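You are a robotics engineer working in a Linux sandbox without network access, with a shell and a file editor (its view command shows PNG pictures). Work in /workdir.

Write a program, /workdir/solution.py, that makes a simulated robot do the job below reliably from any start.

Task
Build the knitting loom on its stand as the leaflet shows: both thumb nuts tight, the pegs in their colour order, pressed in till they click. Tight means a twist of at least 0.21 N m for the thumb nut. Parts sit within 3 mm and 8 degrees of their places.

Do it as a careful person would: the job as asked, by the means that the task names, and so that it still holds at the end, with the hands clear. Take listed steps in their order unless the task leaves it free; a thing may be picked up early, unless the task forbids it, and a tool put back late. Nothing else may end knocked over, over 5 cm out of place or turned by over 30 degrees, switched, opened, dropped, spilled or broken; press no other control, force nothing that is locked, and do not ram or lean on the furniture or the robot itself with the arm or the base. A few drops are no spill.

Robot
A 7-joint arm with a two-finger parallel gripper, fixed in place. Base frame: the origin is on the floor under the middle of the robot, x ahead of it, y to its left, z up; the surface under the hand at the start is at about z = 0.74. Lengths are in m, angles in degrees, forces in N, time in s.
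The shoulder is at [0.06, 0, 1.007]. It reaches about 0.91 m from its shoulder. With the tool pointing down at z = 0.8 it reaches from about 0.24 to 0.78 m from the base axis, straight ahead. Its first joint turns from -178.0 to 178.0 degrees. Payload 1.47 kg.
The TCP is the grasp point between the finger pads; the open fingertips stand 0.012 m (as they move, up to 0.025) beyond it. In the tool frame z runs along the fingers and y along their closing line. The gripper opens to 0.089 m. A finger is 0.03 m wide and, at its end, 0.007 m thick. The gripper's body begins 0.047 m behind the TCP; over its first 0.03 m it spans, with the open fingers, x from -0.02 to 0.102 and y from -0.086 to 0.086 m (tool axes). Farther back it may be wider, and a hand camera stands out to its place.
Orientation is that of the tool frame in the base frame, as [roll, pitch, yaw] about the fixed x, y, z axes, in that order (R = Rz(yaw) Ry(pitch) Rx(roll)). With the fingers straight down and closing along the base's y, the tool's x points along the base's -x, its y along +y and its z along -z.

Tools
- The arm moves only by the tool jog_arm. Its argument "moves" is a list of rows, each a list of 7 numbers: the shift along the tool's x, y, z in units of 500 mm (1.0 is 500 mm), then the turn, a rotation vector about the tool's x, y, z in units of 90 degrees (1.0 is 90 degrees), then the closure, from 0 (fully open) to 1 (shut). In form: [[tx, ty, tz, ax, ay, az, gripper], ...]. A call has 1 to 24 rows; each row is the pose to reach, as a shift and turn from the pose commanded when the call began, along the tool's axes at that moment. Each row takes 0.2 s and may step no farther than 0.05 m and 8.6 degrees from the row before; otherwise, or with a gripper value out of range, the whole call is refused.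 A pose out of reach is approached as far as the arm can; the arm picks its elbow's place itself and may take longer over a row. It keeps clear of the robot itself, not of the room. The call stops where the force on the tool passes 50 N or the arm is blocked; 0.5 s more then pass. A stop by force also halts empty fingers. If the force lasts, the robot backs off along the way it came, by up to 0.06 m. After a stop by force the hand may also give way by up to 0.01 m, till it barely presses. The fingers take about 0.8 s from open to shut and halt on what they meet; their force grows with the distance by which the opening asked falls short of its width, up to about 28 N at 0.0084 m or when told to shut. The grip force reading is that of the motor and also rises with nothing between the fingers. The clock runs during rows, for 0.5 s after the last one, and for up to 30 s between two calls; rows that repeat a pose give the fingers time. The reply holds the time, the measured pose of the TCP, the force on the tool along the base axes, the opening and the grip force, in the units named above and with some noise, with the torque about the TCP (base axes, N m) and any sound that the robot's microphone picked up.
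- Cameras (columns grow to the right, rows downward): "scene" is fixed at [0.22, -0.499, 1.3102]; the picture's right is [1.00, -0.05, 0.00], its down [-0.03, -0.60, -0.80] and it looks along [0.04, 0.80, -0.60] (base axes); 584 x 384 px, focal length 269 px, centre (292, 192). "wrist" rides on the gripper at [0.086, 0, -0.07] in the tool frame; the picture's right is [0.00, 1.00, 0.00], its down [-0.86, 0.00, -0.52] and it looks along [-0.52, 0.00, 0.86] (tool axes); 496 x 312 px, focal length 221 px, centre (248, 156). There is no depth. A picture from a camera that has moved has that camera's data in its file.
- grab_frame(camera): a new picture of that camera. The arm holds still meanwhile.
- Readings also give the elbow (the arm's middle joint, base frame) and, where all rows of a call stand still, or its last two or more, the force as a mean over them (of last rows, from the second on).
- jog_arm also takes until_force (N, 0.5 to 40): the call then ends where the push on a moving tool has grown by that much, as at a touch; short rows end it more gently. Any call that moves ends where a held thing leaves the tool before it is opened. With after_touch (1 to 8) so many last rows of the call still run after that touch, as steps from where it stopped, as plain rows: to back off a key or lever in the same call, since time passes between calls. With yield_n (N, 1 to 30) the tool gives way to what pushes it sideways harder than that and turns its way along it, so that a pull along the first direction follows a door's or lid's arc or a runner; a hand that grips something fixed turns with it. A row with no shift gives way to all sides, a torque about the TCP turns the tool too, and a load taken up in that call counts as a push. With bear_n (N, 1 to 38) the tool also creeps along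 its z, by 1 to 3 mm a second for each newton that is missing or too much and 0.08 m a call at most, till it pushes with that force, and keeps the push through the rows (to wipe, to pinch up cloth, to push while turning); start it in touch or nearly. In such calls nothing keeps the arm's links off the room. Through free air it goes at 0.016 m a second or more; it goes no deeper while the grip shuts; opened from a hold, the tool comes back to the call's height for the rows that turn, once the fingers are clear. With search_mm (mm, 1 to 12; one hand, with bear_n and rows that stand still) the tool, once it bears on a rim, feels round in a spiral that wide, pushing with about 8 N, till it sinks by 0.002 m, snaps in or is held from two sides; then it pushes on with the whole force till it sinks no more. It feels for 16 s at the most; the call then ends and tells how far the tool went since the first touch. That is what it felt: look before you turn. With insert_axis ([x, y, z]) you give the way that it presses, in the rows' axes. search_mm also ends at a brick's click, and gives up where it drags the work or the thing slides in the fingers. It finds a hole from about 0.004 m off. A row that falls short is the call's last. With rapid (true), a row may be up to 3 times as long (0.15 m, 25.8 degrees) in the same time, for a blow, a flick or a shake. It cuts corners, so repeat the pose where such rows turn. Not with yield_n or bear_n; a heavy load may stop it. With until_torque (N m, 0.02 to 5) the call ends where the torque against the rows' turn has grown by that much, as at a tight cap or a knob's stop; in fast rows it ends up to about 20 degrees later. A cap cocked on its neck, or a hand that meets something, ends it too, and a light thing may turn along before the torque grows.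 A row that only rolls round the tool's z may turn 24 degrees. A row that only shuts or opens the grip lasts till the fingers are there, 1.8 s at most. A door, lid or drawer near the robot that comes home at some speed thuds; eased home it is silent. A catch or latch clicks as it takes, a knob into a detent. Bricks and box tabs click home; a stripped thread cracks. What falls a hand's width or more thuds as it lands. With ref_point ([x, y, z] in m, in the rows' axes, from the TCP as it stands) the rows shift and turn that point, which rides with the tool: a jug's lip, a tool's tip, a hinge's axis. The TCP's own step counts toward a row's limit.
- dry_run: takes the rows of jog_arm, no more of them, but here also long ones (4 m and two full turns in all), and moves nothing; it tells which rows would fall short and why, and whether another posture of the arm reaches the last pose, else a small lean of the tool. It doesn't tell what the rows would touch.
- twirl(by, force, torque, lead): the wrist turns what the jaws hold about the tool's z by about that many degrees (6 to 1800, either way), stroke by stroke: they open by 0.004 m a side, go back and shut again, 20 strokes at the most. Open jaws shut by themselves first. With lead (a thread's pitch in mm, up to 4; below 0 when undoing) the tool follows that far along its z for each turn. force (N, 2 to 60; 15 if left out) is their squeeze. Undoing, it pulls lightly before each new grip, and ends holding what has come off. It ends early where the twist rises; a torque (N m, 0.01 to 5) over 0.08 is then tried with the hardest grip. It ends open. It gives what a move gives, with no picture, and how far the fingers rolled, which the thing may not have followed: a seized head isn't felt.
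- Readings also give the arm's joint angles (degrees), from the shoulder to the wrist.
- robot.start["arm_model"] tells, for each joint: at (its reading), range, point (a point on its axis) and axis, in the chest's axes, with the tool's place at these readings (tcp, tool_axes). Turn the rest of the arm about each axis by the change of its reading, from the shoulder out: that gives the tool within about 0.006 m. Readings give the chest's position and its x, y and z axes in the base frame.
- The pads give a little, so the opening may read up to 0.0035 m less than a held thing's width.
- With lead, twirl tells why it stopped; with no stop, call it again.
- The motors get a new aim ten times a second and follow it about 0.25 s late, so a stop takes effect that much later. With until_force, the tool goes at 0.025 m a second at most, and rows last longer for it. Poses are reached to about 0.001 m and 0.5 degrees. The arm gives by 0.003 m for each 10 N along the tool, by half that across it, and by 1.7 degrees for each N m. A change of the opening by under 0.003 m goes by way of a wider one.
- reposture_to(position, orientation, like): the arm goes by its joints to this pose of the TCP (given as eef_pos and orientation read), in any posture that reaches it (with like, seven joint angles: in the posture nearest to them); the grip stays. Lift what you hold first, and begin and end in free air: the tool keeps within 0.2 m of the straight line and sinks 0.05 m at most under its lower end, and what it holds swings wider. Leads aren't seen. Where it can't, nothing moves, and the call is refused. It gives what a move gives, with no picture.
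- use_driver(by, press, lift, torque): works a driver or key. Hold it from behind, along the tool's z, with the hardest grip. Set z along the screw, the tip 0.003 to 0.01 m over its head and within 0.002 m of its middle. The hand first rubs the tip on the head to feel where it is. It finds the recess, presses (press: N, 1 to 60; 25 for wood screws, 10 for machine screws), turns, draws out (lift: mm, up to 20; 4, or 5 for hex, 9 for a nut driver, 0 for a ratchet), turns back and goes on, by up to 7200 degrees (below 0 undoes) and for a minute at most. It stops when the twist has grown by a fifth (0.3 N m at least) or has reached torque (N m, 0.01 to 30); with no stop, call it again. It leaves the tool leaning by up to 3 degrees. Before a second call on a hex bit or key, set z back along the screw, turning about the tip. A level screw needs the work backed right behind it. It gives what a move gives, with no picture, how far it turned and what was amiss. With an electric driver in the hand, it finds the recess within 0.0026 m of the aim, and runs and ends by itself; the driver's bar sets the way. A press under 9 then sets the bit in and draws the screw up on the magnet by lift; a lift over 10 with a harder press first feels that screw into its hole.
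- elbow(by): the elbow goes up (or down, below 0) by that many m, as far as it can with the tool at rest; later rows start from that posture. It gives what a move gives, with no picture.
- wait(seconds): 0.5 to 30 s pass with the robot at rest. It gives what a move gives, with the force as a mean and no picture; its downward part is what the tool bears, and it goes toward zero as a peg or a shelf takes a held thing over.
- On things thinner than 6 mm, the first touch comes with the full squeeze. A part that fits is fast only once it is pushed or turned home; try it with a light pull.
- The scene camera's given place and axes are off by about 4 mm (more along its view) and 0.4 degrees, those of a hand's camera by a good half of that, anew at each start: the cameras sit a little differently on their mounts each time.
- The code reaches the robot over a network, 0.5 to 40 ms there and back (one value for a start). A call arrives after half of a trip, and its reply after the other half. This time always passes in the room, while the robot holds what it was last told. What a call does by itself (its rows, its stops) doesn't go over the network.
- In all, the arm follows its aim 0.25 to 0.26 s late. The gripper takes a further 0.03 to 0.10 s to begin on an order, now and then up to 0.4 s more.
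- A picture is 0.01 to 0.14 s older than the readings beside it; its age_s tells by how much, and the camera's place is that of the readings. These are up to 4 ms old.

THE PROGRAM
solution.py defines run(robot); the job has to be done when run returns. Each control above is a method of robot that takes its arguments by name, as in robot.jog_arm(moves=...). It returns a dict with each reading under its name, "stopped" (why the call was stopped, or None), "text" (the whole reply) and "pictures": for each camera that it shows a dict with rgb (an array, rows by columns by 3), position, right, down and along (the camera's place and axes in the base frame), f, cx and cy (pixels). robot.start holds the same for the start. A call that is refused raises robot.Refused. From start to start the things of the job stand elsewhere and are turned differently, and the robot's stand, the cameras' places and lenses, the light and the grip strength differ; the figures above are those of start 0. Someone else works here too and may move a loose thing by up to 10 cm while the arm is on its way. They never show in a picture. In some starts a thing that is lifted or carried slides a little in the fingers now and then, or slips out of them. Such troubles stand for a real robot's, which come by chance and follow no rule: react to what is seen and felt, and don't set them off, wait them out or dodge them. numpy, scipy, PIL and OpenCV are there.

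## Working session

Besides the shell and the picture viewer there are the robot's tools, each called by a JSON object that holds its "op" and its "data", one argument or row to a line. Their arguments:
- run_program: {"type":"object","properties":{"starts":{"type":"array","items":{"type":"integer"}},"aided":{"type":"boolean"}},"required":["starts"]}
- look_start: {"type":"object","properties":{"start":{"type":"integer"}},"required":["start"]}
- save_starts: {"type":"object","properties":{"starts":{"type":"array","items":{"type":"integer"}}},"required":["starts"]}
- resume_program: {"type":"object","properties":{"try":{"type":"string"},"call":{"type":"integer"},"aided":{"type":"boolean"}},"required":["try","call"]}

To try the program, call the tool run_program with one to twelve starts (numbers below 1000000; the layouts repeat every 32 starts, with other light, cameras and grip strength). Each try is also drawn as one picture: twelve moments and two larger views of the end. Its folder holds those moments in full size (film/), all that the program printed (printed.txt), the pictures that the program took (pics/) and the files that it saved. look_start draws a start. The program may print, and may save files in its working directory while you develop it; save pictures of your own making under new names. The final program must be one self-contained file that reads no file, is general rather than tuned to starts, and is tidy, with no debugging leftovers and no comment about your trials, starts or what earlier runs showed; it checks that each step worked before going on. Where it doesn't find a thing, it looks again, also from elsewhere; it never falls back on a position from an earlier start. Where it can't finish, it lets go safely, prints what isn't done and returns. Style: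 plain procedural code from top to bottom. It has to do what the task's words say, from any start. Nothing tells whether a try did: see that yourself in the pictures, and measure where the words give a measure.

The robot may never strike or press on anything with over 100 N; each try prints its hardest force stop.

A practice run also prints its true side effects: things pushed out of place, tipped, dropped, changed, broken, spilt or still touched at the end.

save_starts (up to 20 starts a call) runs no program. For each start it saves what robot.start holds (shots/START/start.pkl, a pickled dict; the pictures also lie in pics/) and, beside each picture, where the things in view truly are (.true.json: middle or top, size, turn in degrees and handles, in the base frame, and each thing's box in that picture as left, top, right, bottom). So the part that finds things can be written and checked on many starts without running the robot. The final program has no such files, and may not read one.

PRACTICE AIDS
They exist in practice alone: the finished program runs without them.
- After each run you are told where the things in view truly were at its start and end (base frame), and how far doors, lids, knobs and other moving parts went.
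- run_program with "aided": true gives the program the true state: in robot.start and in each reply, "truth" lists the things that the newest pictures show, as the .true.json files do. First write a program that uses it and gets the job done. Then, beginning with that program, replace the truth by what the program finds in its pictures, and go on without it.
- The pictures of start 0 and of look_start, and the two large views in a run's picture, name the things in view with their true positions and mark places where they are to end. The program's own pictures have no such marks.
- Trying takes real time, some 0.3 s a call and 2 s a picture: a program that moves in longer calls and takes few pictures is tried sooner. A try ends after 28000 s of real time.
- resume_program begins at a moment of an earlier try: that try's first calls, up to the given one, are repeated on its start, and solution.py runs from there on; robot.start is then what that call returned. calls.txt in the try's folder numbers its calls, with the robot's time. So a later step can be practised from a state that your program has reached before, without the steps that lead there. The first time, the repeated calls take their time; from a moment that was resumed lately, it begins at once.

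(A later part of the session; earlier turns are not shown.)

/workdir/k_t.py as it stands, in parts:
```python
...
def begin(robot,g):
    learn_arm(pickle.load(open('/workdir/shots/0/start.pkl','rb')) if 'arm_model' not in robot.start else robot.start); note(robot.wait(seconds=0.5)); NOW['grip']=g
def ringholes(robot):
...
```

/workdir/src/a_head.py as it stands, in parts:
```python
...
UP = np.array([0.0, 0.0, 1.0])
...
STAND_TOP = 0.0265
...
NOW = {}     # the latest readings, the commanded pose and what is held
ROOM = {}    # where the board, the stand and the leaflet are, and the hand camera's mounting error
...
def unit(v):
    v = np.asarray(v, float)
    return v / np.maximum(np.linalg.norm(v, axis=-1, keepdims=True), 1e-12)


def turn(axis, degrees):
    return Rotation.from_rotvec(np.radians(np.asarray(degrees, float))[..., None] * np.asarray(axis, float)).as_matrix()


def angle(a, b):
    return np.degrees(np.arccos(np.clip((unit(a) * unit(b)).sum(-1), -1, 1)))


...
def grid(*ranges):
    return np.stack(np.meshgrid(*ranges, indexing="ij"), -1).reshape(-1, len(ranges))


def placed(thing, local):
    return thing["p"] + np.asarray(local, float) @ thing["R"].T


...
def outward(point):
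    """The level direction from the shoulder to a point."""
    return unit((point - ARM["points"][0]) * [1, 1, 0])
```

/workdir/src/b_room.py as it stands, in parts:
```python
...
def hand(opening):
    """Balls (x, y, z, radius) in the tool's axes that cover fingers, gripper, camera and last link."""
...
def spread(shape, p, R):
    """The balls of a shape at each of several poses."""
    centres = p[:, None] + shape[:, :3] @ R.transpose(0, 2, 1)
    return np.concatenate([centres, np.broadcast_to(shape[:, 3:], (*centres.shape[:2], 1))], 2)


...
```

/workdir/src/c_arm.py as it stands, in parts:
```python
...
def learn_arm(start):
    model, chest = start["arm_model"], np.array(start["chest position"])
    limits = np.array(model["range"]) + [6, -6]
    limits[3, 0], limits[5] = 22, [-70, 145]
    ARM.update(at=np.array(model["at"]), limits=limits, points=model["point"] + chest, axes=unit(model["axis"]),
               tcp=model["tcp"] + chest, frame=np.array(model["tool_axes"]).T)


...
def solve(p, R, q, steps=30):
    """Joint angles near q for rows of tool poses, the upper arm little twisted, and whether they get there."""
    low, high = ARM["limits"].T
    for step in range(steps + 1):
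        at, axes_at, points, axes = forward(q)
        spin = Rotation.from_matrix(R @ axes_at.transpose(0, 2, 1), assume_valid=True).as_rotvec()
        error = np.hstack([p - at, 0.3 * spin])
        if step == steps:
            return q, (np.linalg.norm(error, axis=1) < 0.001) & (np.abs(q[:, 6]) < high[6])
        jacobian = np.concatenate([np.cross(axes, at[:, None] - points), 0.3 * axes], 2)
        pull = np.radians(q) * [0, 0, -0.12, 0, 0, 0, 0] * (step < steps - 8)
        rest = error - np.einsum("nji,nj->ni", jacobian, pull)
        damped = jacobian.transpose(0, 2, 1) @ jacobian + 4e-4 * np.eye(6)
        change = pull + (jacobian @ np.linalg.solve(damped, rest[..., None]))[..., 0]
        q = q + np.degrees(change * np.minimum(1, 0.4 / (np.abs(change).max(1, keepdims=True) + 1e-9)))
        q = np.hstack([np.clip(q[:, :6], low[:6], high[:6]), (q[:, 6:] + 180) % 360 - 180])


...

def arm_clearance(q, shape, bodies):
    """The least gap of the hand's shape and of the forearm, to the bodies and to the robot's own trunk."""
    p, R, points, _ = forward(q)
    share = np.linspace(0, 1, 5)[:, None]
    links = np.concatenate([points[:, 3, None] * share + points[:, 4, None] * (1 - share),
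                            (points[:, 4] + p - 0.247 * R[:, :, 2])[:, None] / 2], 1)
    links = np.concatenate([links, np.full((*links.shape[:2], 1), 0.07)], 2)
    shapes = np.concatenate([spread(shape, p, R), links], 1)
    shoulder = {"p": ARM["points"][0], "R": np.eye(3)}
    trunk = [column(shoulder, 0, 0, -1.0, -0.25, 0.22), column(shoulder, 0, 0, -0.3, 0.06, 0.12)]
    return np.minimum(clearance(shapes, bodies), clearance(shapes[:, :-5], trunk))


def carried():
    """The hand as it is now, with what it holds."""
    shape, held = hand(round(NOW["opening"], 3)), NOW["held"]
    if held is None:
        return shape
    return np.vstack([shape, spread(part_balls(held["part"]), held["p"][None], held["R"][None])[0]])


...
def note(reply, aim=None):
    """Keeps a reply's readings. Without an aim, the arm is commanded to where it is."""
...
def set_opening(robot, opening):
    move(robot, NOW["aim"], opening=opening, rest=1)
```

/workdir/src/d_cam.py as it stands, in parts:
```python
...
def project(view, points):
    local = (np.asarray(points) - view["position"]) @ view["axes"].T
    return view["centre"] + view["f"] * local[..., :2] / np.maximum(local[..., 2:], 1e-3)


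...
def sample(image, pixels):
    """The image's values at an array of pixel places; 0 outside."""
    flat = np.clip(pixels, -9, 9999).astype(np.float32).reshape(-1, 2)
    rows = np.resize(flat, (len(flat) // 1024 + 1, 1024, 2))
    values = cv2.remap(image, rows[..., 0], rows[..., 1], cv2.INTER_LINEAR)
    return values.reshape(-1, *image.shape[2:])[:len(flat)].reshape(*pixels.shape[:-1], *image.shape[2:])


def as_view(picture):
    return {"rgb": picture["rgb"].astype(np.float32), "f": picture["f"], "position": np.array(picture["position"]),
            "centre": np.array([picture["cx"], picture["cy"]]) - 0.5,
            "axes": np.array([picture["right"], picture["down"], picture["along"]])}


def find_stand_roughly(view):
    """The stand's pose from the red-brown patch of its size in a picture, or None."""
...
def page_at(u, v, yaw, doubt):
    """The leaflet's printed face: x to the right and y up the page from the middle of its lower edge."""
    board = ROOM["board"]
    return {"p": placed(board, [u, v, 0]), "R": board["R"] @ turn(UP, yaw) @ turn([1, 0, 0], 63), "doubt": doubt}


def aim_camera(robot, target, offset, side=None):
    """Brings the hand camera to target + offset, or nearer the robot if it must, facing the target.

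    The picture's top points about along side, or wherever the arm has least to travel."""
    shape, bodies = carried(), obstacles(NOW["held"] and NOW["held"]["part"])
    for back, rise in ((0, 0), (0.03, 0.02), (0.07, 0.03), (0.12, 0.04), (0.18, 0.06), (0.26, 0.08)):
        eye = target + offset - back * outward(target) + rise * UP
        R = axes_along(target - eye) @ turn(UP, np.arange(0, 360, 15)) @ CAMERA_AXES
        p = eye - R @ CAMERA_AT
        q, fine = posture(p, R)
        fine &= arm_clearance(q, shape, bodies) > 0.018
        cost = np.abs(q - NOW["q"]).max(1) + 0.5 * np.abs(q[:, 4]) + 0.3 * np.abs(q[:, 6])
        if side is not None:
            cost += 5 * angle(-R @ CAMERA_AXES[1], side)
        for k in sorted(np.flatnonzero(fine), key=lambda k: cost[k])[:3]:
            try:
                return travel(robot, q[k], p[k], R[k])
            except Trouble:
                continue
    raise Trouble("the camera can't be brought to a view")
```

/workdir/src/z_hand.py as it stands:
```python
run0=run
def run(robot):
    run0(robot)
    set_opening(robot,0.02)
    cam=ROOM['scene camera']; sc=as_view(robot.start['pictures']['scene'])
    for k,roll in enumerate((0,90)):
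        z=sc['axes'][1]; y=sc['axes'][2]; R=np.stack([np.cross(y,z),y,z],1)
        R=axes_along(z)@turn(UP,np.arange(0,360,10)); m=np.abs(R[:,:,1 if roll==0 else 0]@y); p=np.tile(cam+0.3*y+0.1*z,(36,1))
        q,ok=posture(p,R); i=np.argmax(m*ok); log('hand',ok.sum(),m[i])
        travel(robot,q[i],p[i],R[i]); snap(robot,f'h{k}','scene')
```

```bash
cd /workdir && sed -i 's/, assume_valid=True//' src/c_arm.py && cat src/a_head.py src/b_room.py src/c_arm.py src/d_cam.py src/z_survey.py src/z_hand.py > solution.py && cat > fake.py <<'E'
import numpy as np,pickle,time,sys
from scipy.spatial.transform import Rotation
class Fake:
    class Refused(Exception): pass
    def __init__(s,i,G):
        s.start=pickle.load(open(f'/workdir/shots/{i}/start.pkl','rb')); s.G=G; s.q=np.array(s.start['joint angles']); s.w=.0888; s.t=0; s.n=0
        s.p=np.array(s.start['eef_pos']); s.R=Rotation.from_euler('xyz',s.start['orientation'],degrees=True).as_matrix()
    def reply(s):
        return {'eef_pos':s.p,'orientation':Rotation.from_matrix(s.R).as_euler('xyz',degrees=True),'joint angles':s.q,'gripper_width':s.w,'stopped':None,'text':'','time_s':s.t}
    def reposture_to(s,position,orientation,like):
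        s.t+=.9+np.abs(s.q-like).max()/57; s.n+=1
        s.p=np.array(position); s.R=Rotation.from_euler('xyz',orientation,degrees=True).as_matrix(); s.q=np.array(like); return s.reply()
    def jog_arm(s,moves,**k):
        m=np.array(moves[-1]); s.p=s.p+s.R@m[:3]*.5; s.R=s.R@Rotation.from_rotvec(m[3:6]*90,degrees=True).as_matrix(); s.w=.0888*(1-m[6]); s.t+=.5+.2*len(moves)
        s.q=s.G['solve'](s.p[None],s.R[None],s.q[None])[0][0]; return s.reply()
    def grab_frame(s,camera): return {'pictures':{camera:None}}
E
mkdir -p tmp && cd tmp && cat > ../t8.py <<'E'
import sys; sys.path.insert(0,'/workdir')
from fake import *
for i in range(32):
    G={}; exec(open('/workdir/solution.py').read(),G); r=Fake(i,G); t=time.time()
    try: G['run0'](r); print(i,round(r.t),r.n,round(time.time()-t,1),end=' | ')
    except Exception as e: print(i,'FAIL',repr(e),r.n,end=' | ')
E
python3 ../t8.py; tail -12 log.txt
```

```text
0 32 15 2.1 | 1 33 14 1.8 | 2 34 16 2.0 | 3 34 17 2.4 | 4 34 14 1.8 | 5 38 16 2.3 | 6 32 17 2.0 | 7 33 14 1.8 | 8 32 16 2.1 | 9 32 15 2.0 | 10 34 18 2.4 | 11 33 14 2.2 | 12 30 15 2.2 | 13 30 15 2.2 | 14 40 16 1.9 | 15 38 16 1.9 | 16 33 14 2.3 | 17 30 14 1.9 | 18 31 15 2.0 | 19 35 17 1.7 | 20 35 15 2.0 | 21 33 16 2.4 | 22 32 14 2.3 | 23 34 15 1.6 | 24 34 14 2.0 | 25 38 17 1.6 | 26 37 16 1.5 | 27 30 15 2.0 | 28 33 14 1.9 | 29 34 15 2.1 | 30 36 15 2.2 | 31 34 15 2.3 | 0 6.898359933643297 [ 81.18     8.0132  -3.8431 128.9027 -57.2591  21.2708  82.9116] 0.2
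1 8.285773015743553 [ 53.3974 -12.2972   4.3584 156.5735 -47.9196   7.7061  59.0064] 0.2
2 10.685103222072652 [ 46.4433 -15.7401  -5.1627 163.0693  22.7176   1.6265 -26.4554] 0.2
3 12.469968477289292 [ 17.8441  -5.6141   0.1451 147.3496  54.518   16.7989 -76.8927] 0.2
4 14.61406496364501 [  9.2574  16.1449   9.3976 129.7615  50.1628   9.7357  -5.9792] 0.2
5 16.644343920149247 [ 19.3326  19.0576  -2.4575 116.1782 -14.2631  17.7533  30.6883] 0.2
6 19.093062699408183 [ 12.7526  32.439    8.9338 100.3528  35.8473  17.7257 -57.5886] 0.2
7 20.862664095342687 [  19.9999   30.2794    1.1131   97.6814    9.7965   47.458  -107.1559] 0.2
8 23.327323465506556 [  -7.572    16.7967    5.07    133.6314   98.9821   54.9302 -167.0978] 0.2
9 27.566015365942146 [ 27.9708  21.2478   9.202  118.6986  25.1708   5.2817 -33.8697] 0.2
10 28.882975972714878 [ 51.7376  13.6832   4.4165 128.6222  12.4822   2.2063 -16.9636] 0.2
33.65061140527708
```

{"op": "run_program", "data": {
  "starts": [11],
  "aided": true
}}

```text
start 11: the program ran to its end; ended at 48 s after 33 calls; force stops 0; side effects: none; picture: runs/015_start11/film.png
truly, at the start (base frame, m): loom ring middle [0.227, 0.483, 0.754], turned 24.0 degrees; wooden sleeve middle [0.405, 0.209, 0.776], turned -107.0 degrees; wooden sleeve middle [0.458, 0.144, 0.776], turned 118.0 degrees; thumb nut middle [0.208, 0.263, 0.747], turned 94.0 degrees; thumb nut middle [0.564, -0.059, 0.756], turned 118.0 degrees; pink loom peg middle [0.45, 0.018, 0.763], turned 156.0 degrees; teal loom peg middle [0.713, 0.038, 0.763], turned -94.0 degrees; yellow loom peg middle [0.716, 0.167, 0.755], turned -103.0 degrees; pink loom peg middle [0.356, 0.107, 0.763], turned -38.0 degrees; teal loom peg middle [0.78,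 0.047, 0.763], turned 20.0 degrees; yellow loom peg middle [0.535, -0.027, 0.755], turned 147.0 degrees; pink loom peg middle [0.417, 0.035, 0.763], turned 173.0 degrees; teal loom peg middle [0.305, 0.146, 0.763], turned 118.0 degrees; yellow loom peg middle [0.517, 0.019, 0.755], turned 27.0 degrees; pink loom peg middle [0.664, 0.131, 0.755], turned -121.0 degrees; teal loom peg middle [0.692, -0.026, 0.763], turned 167.0 degrees
truly, at the end (base frame, m): loom ring middle [0.227, 0.483, 0.754], turned 24.0 degrees; wooden sleeve middle [0.405, 0.209, 0.776], turned -107.0 degrees; wooden sleeve middle [0.458, 0.144, 0.776], turned 118.0 degrees; thumb nut middle [0.564, -0.059, 0.756], turned 118.0 degrees; pink loom peg middle [0.45, 0.018, 0.763], turned 156.0 degrees; teal loom peg middle [0.713, 0.038, 0.763], turned -94.0 degrees; yellow loom peg middle [0.716, 0.167, 0.755], turned -103.0 degrees; pink loom peg middle [0.356, 0.107, 0.763], turned -38.0 degrees; teal loom peg middle [0.78, 0.047, 0.763], turned 20.0 degrees; yellow loom peg middle [0.535, -0.027, 0.755], turned 147.0 degrees; pink loom peg middle [0.417, 0.035, 0.763], turned 173.0 degrees; teal loom peg middle [0.305, 0.146, 0.763], turned 118.0 degrees; yellow loom peg middle [0.517, 0.019, 0.755], turned 27.0 degrees; pink loom peg middle [0.664, 0.131, 0.755], turned -121.0 degrees; teal loom peg middle [0.692, -0.026, 0.763], turned 167.0 degrees; yellow loom peg middle [0.346, 0.173, 0.755], turned 21.0 degrees
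```

```bash
cd /workdir && cat runs/015_start11/log.txt | cut -c1-120 && cat > dev.py <<'E'
import sys,pickle,glob,time,json
import numpy as np, cv2
np.set_printoptions(suppress=True,linewidth=200,precision=4)
for f in sorted(glob.glob('/workdir/src/[a-y]_*.py')): exec(compile(open(f).read(),f,'exec'))
L=lambda f:pickle.load(open(f,'rb'))
def bgr(a): return np.clip(a,0,255).astype(np.uint8)[...,::-1].copy()
def tile(ims,cols,name='/workdir/v/a.png',s=1):
    ims=list(ims)
    while len(ims)%cols: ims.append(ims[0]*0)
    o=np.vstack([np.hstack(ims[k:k+cols]) for k in range(0,len(ims),cols)])
    cv2.imwrite(name,o if s==1 else cv2.resize(o,None,fx=s,fy=s,interpolation=cv2.INTER_AREA if s<1 else cv2.INTER_CUBIC))
E
cat > t9.py <<'E'
exec(open('dev.py').read())
ims=[]
for k in (0,1):
    d=L(f'runs/015_start11/h{k}.pkl'); v=as_view(d['c']); n=d['now']
    im=bgr(255*(v['rgb']/255)**.6); im=cv2.resize(im,None,fx=2,fy=2,interpolation=cv2.INTER_CUBIC)
    for b in spread(hand(0.02),n['p'][None],n['R'][None])[0]:
        uv=(project(v,b[:3])+.5)*2; cv2.circle(im,tuple(uv.astype(int)),int(2*v['f']*b[3]/((b[:3]-v['position'])@v['axes'][2])),(0,255,0))
    ims.append(im[:660,284:884])
tile(ims,2)
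tile([bgr(L(f)['c']['rgb']) for f in sorted(glob.glob('runs/015_start11/[al]*.pkl'))],4,'v/b.png',0.75)
E
python3 t9.py
```

```text
0 4.8 [ 74.7 -16.9  -4.1 164.1  10.8  -2.6 -16.1] 3.7
1 8.0 [ 66.1 -27.6   2.4 163.3 -45.   41.3 102.3] 4.1
2 13.0 [   4.8  -20.1    0.4  157.2   47.3   41.7 -105.4] 6.0
3 14.8 [ -6.3  -8.    1.2 147.4  52.9  30.  -94.4] 3.0
4 17.0 [ -2.3  13.1   3.3 131.2  57.1  20.3 -26.8] 3.4
5 19.7 [  4.4  14.5   0.1 123.5   3.4  13.9   2.4] 3.4
6 22.2 [  0.   27.2   8.5 106.   46.2  24.7 -77.4] 3.9
7 24.0 [   5.4   24.1    3.   106.9   10.4   46.2 -120.6] 2.9
8 26.2 [ -27.2   20.4    5.   128.2   80.3   64.6 -164.2] 3.5
9 29.9 [ 18.9  11.    6.8 128.3  58.5  12.2 -74.4] 5.2
10 32.6 [ 38.6  -3.3   4.3 150.2 -24.3  -2.9  22.8] 3.6
36.9
hand 34 1.0000318279720137
hand 34 1.0000318279720135
```

View /workdir/v/a.png

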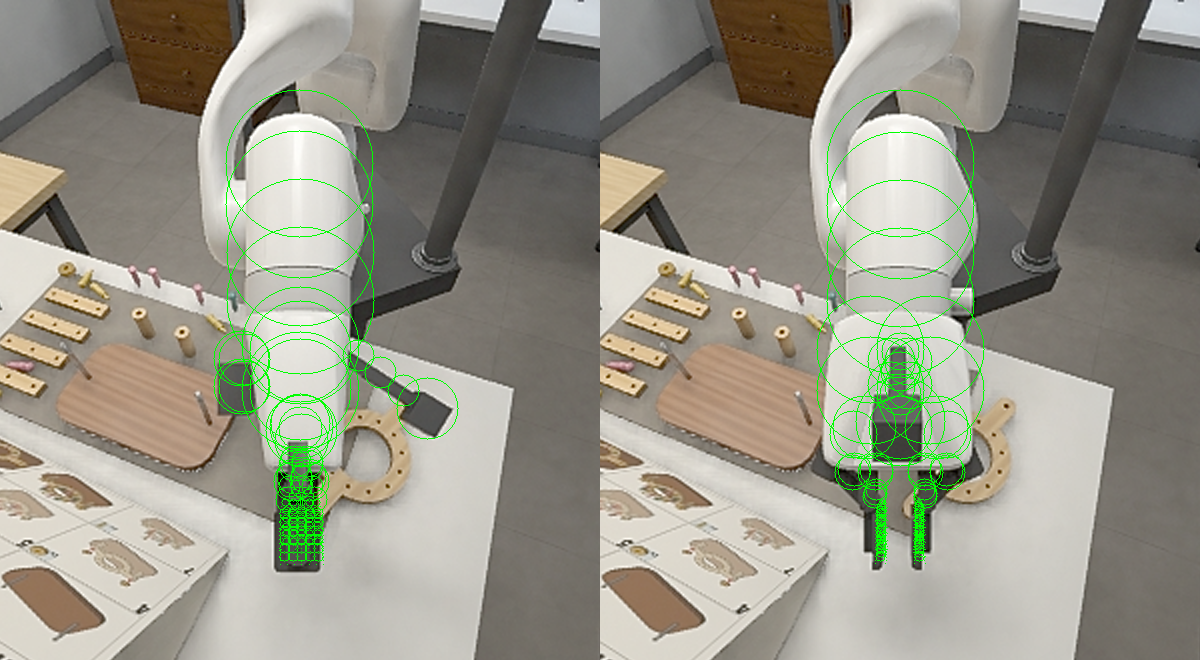

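View /workdir/v/b.png

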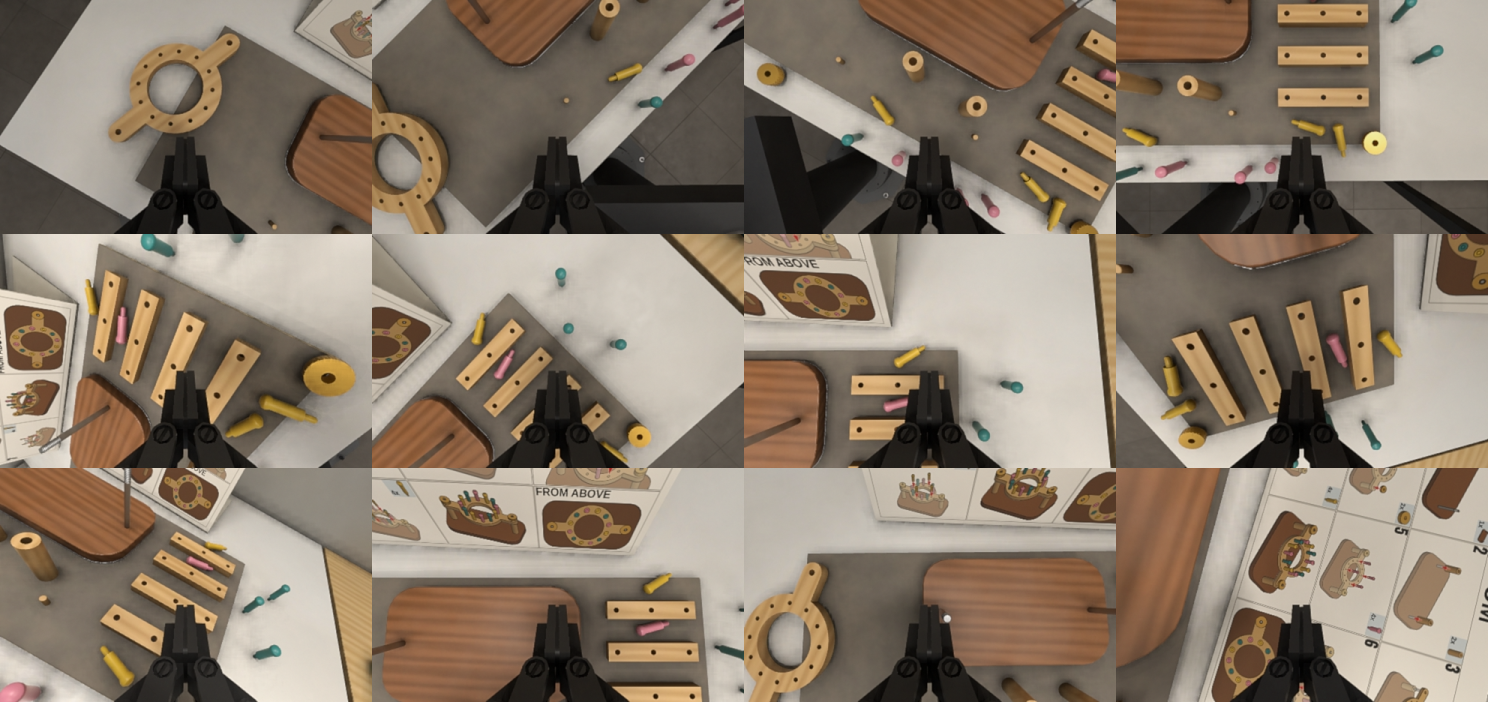

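```bash
cd /workdir && python3 - <<'E'
s=open('src/d_cam.py').read()
s=s.replace("cost = np.abs(q - NOW[\"q\"]).max(1) + 0.5 * np.abs(q[:, 4]) + 0.3 * np.abs(q[:, 6])","cost = np.abs(q - NOW[\"q\"]).max(1) + awkwardness(q)")
s+='''def shadow(view, shape):
    """The pixels that a row of balls covers."""
    mask = np.zeros(view["rgb"].shape[:2], np.uint8)
    depth = (shape[:, :3] - view["position"]) @ view["axes"][2]
    for pixel, radius, far in zip(project(view, shape[:, :3]), shape[:, 3], depth):
        if far > radius + 0.01:
            size = view["f"] * (radius + 0.002) / np.sqrt(far ** 2 - radius ** 2)
            cv2.circle(mask, np.round(pixel).astype(int).tolist(), int(size + 2), 1, -1)
    return mask


def take_picture(robot):
    """A picture of the hand camera; "open" is 1 where the hand doesn't hide the room."""
    view = as_view(robot.grab_frame(camera="wrist")["pictures"]["wrist"])
    view["open"] = 1 - shadow(view, spread(carried(), NOW["p"][None], NOW["R"][None])[0]).astype(np.float32)
    return view


def shows(view, points):
    """Which points the picture shows well, with some room around them."""
    room = cv2.erode(view["open"], np.ones((21, 21)), borderValue=0)
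    near = np.linalg.norm(points - view["position"], axis=-1) < 0.4
    return (sample(room, project(view, points)) > 0.5) & near & (angle(view["position"] - points, UP) < 52)


def cover(robot, views, points, most):
    """Takes more pictures until two show each of the points."""
    counts = sum(shows(view, points).astype(int) for view in views) + np.zeros(len(points), int)
    for _ in range(most):
        wanting = points[counts < 2]
        if len(wanting) == 0:
            break
        close = np.linalg.norm(wanting[:, None] - wanting, axis=2) < 0.11
        group = close[close.sum(1).argmax()]
        target = wanting[group].mean(0)
        others = [view["position"] for view in views if shows(view, target[None])[0]] or [target + outward(target)]
        try:
            aim_camera(robot, target, 0.24 * UP + 0.04 * unit((target - others[-1]) * [1, 1, 0]))
        except Trouble:
            counts[np.flatnonzero(counts < 2)[group]] = 2
            continue
        views.append(take_picture(robot))
        counts += shows(views[-1], points)


'''
open('src/d_cam.py','w').write(s)
s=open('src/c_arm.py').read()
s=s.replace('def arm_clearance','''def awkwardness(q):
    """Grows for a twisted wrist and for a folded or stretched elbow."""
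    return (0.5 * np.abs(q[:, 4]) + 0.3 * np.abs(q[:, 6])
            + 3 * np.maximum(q[:, 3] - 145, 0) + 3 * np.maximum(45 - q[:, 3], 0))


def arm_clearance''')
open('src/c_arm.py','w').write(s)
E
cat > src/z_survey.py <<'E'
import pickle, time
np.set_printoptions(suppress=True,linewidth=200,precision=4)
def log(*a):
    with open('log.txt','a') as f: print(*a,file=f)
SURVEY=[((-0.29,-0.02),(0,-0.02,0.25),None),((-0.10,-0.11),(0,0,0.23),None),((0.06,-0.11),(0,0,0.23),None),((0.22,-0.11),(0,0,0.23),None),
 ((0.23,0.0),(0.08,-0.05,0.16),20),((0.34,-0.02),(0.02,0,0.24),None),((0.27,0.14),(0,-0.02,0.23),90),((0.21,0.01),(-0.08,0,0.17),170),((0.23,-0.02),(0,-0.15,0.2),130),((0.11,0.15),(0,-0.03,0.23),90),((-0.12,0.10),(0,-0.02,0.25),None)]
class Rec:
    def __init__(s,r): s.r=r; s.n=0
    def __getattr__(s,k): return getattr(s.r,k)
    def grab_frame(s,camera):
        r=s.r.grab_frame(camera=camera)
        pickle.dump({'c':r['pictures'][camera],'truth':r.get('truth'),'now':{k:NOW[k] for k in('p','R','q','opening')}},open(f'a{s.n:02d}.pkl','wb')); s.n+=1
        return r
def run(robot):
    robot=Rec(robot)
    pickle.dump(robot.start,open('start.pkl','wb'))
    learn_arm(robot.start); NOW.update(held=None,grip=0.0); note(robot.start)
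    sc=as_view(robot.start['pictures']['scene']); st=find_stand_roughly(sc)
    ROOM.update({'stand':st,'board':{'p':placed(st,[0,-0.05,-STAND_TOP]),'R':st['R']},'scene camera':sc['position']})
    ROOM['page']=page_at(-0.012,0.183,0,0.02); b=ROOM['board']
    set_opening(robot,0.0); views=[]
    for k,(t,o,s) in enumerate(SURVEY):
        aim_camera(robot,placed(b,[*t,0.015]),b['R']@o,None if s is None else b['R']@turn(UP,s)[:,0]); views.append(take_picture(robot))
        log(k,NOW['reply']['time_s'],NOW['q'])
    g=grid(np.arange(-0.34,0.41,0.02),np.arange(-0.17,0.2,0.02),[0.025]); g=g[(g[:,1]<0.16)|(g[:,0]>0.2)]
    cover(robot,views,placed(b,g),4); log(len(views),NOW['reply']['time_s'])
E
cat src/a_head.py src/b_room.py src/c_arm.py src/d_cam.py src/z_survey.py > solution.py
```

```text
(no output)
```

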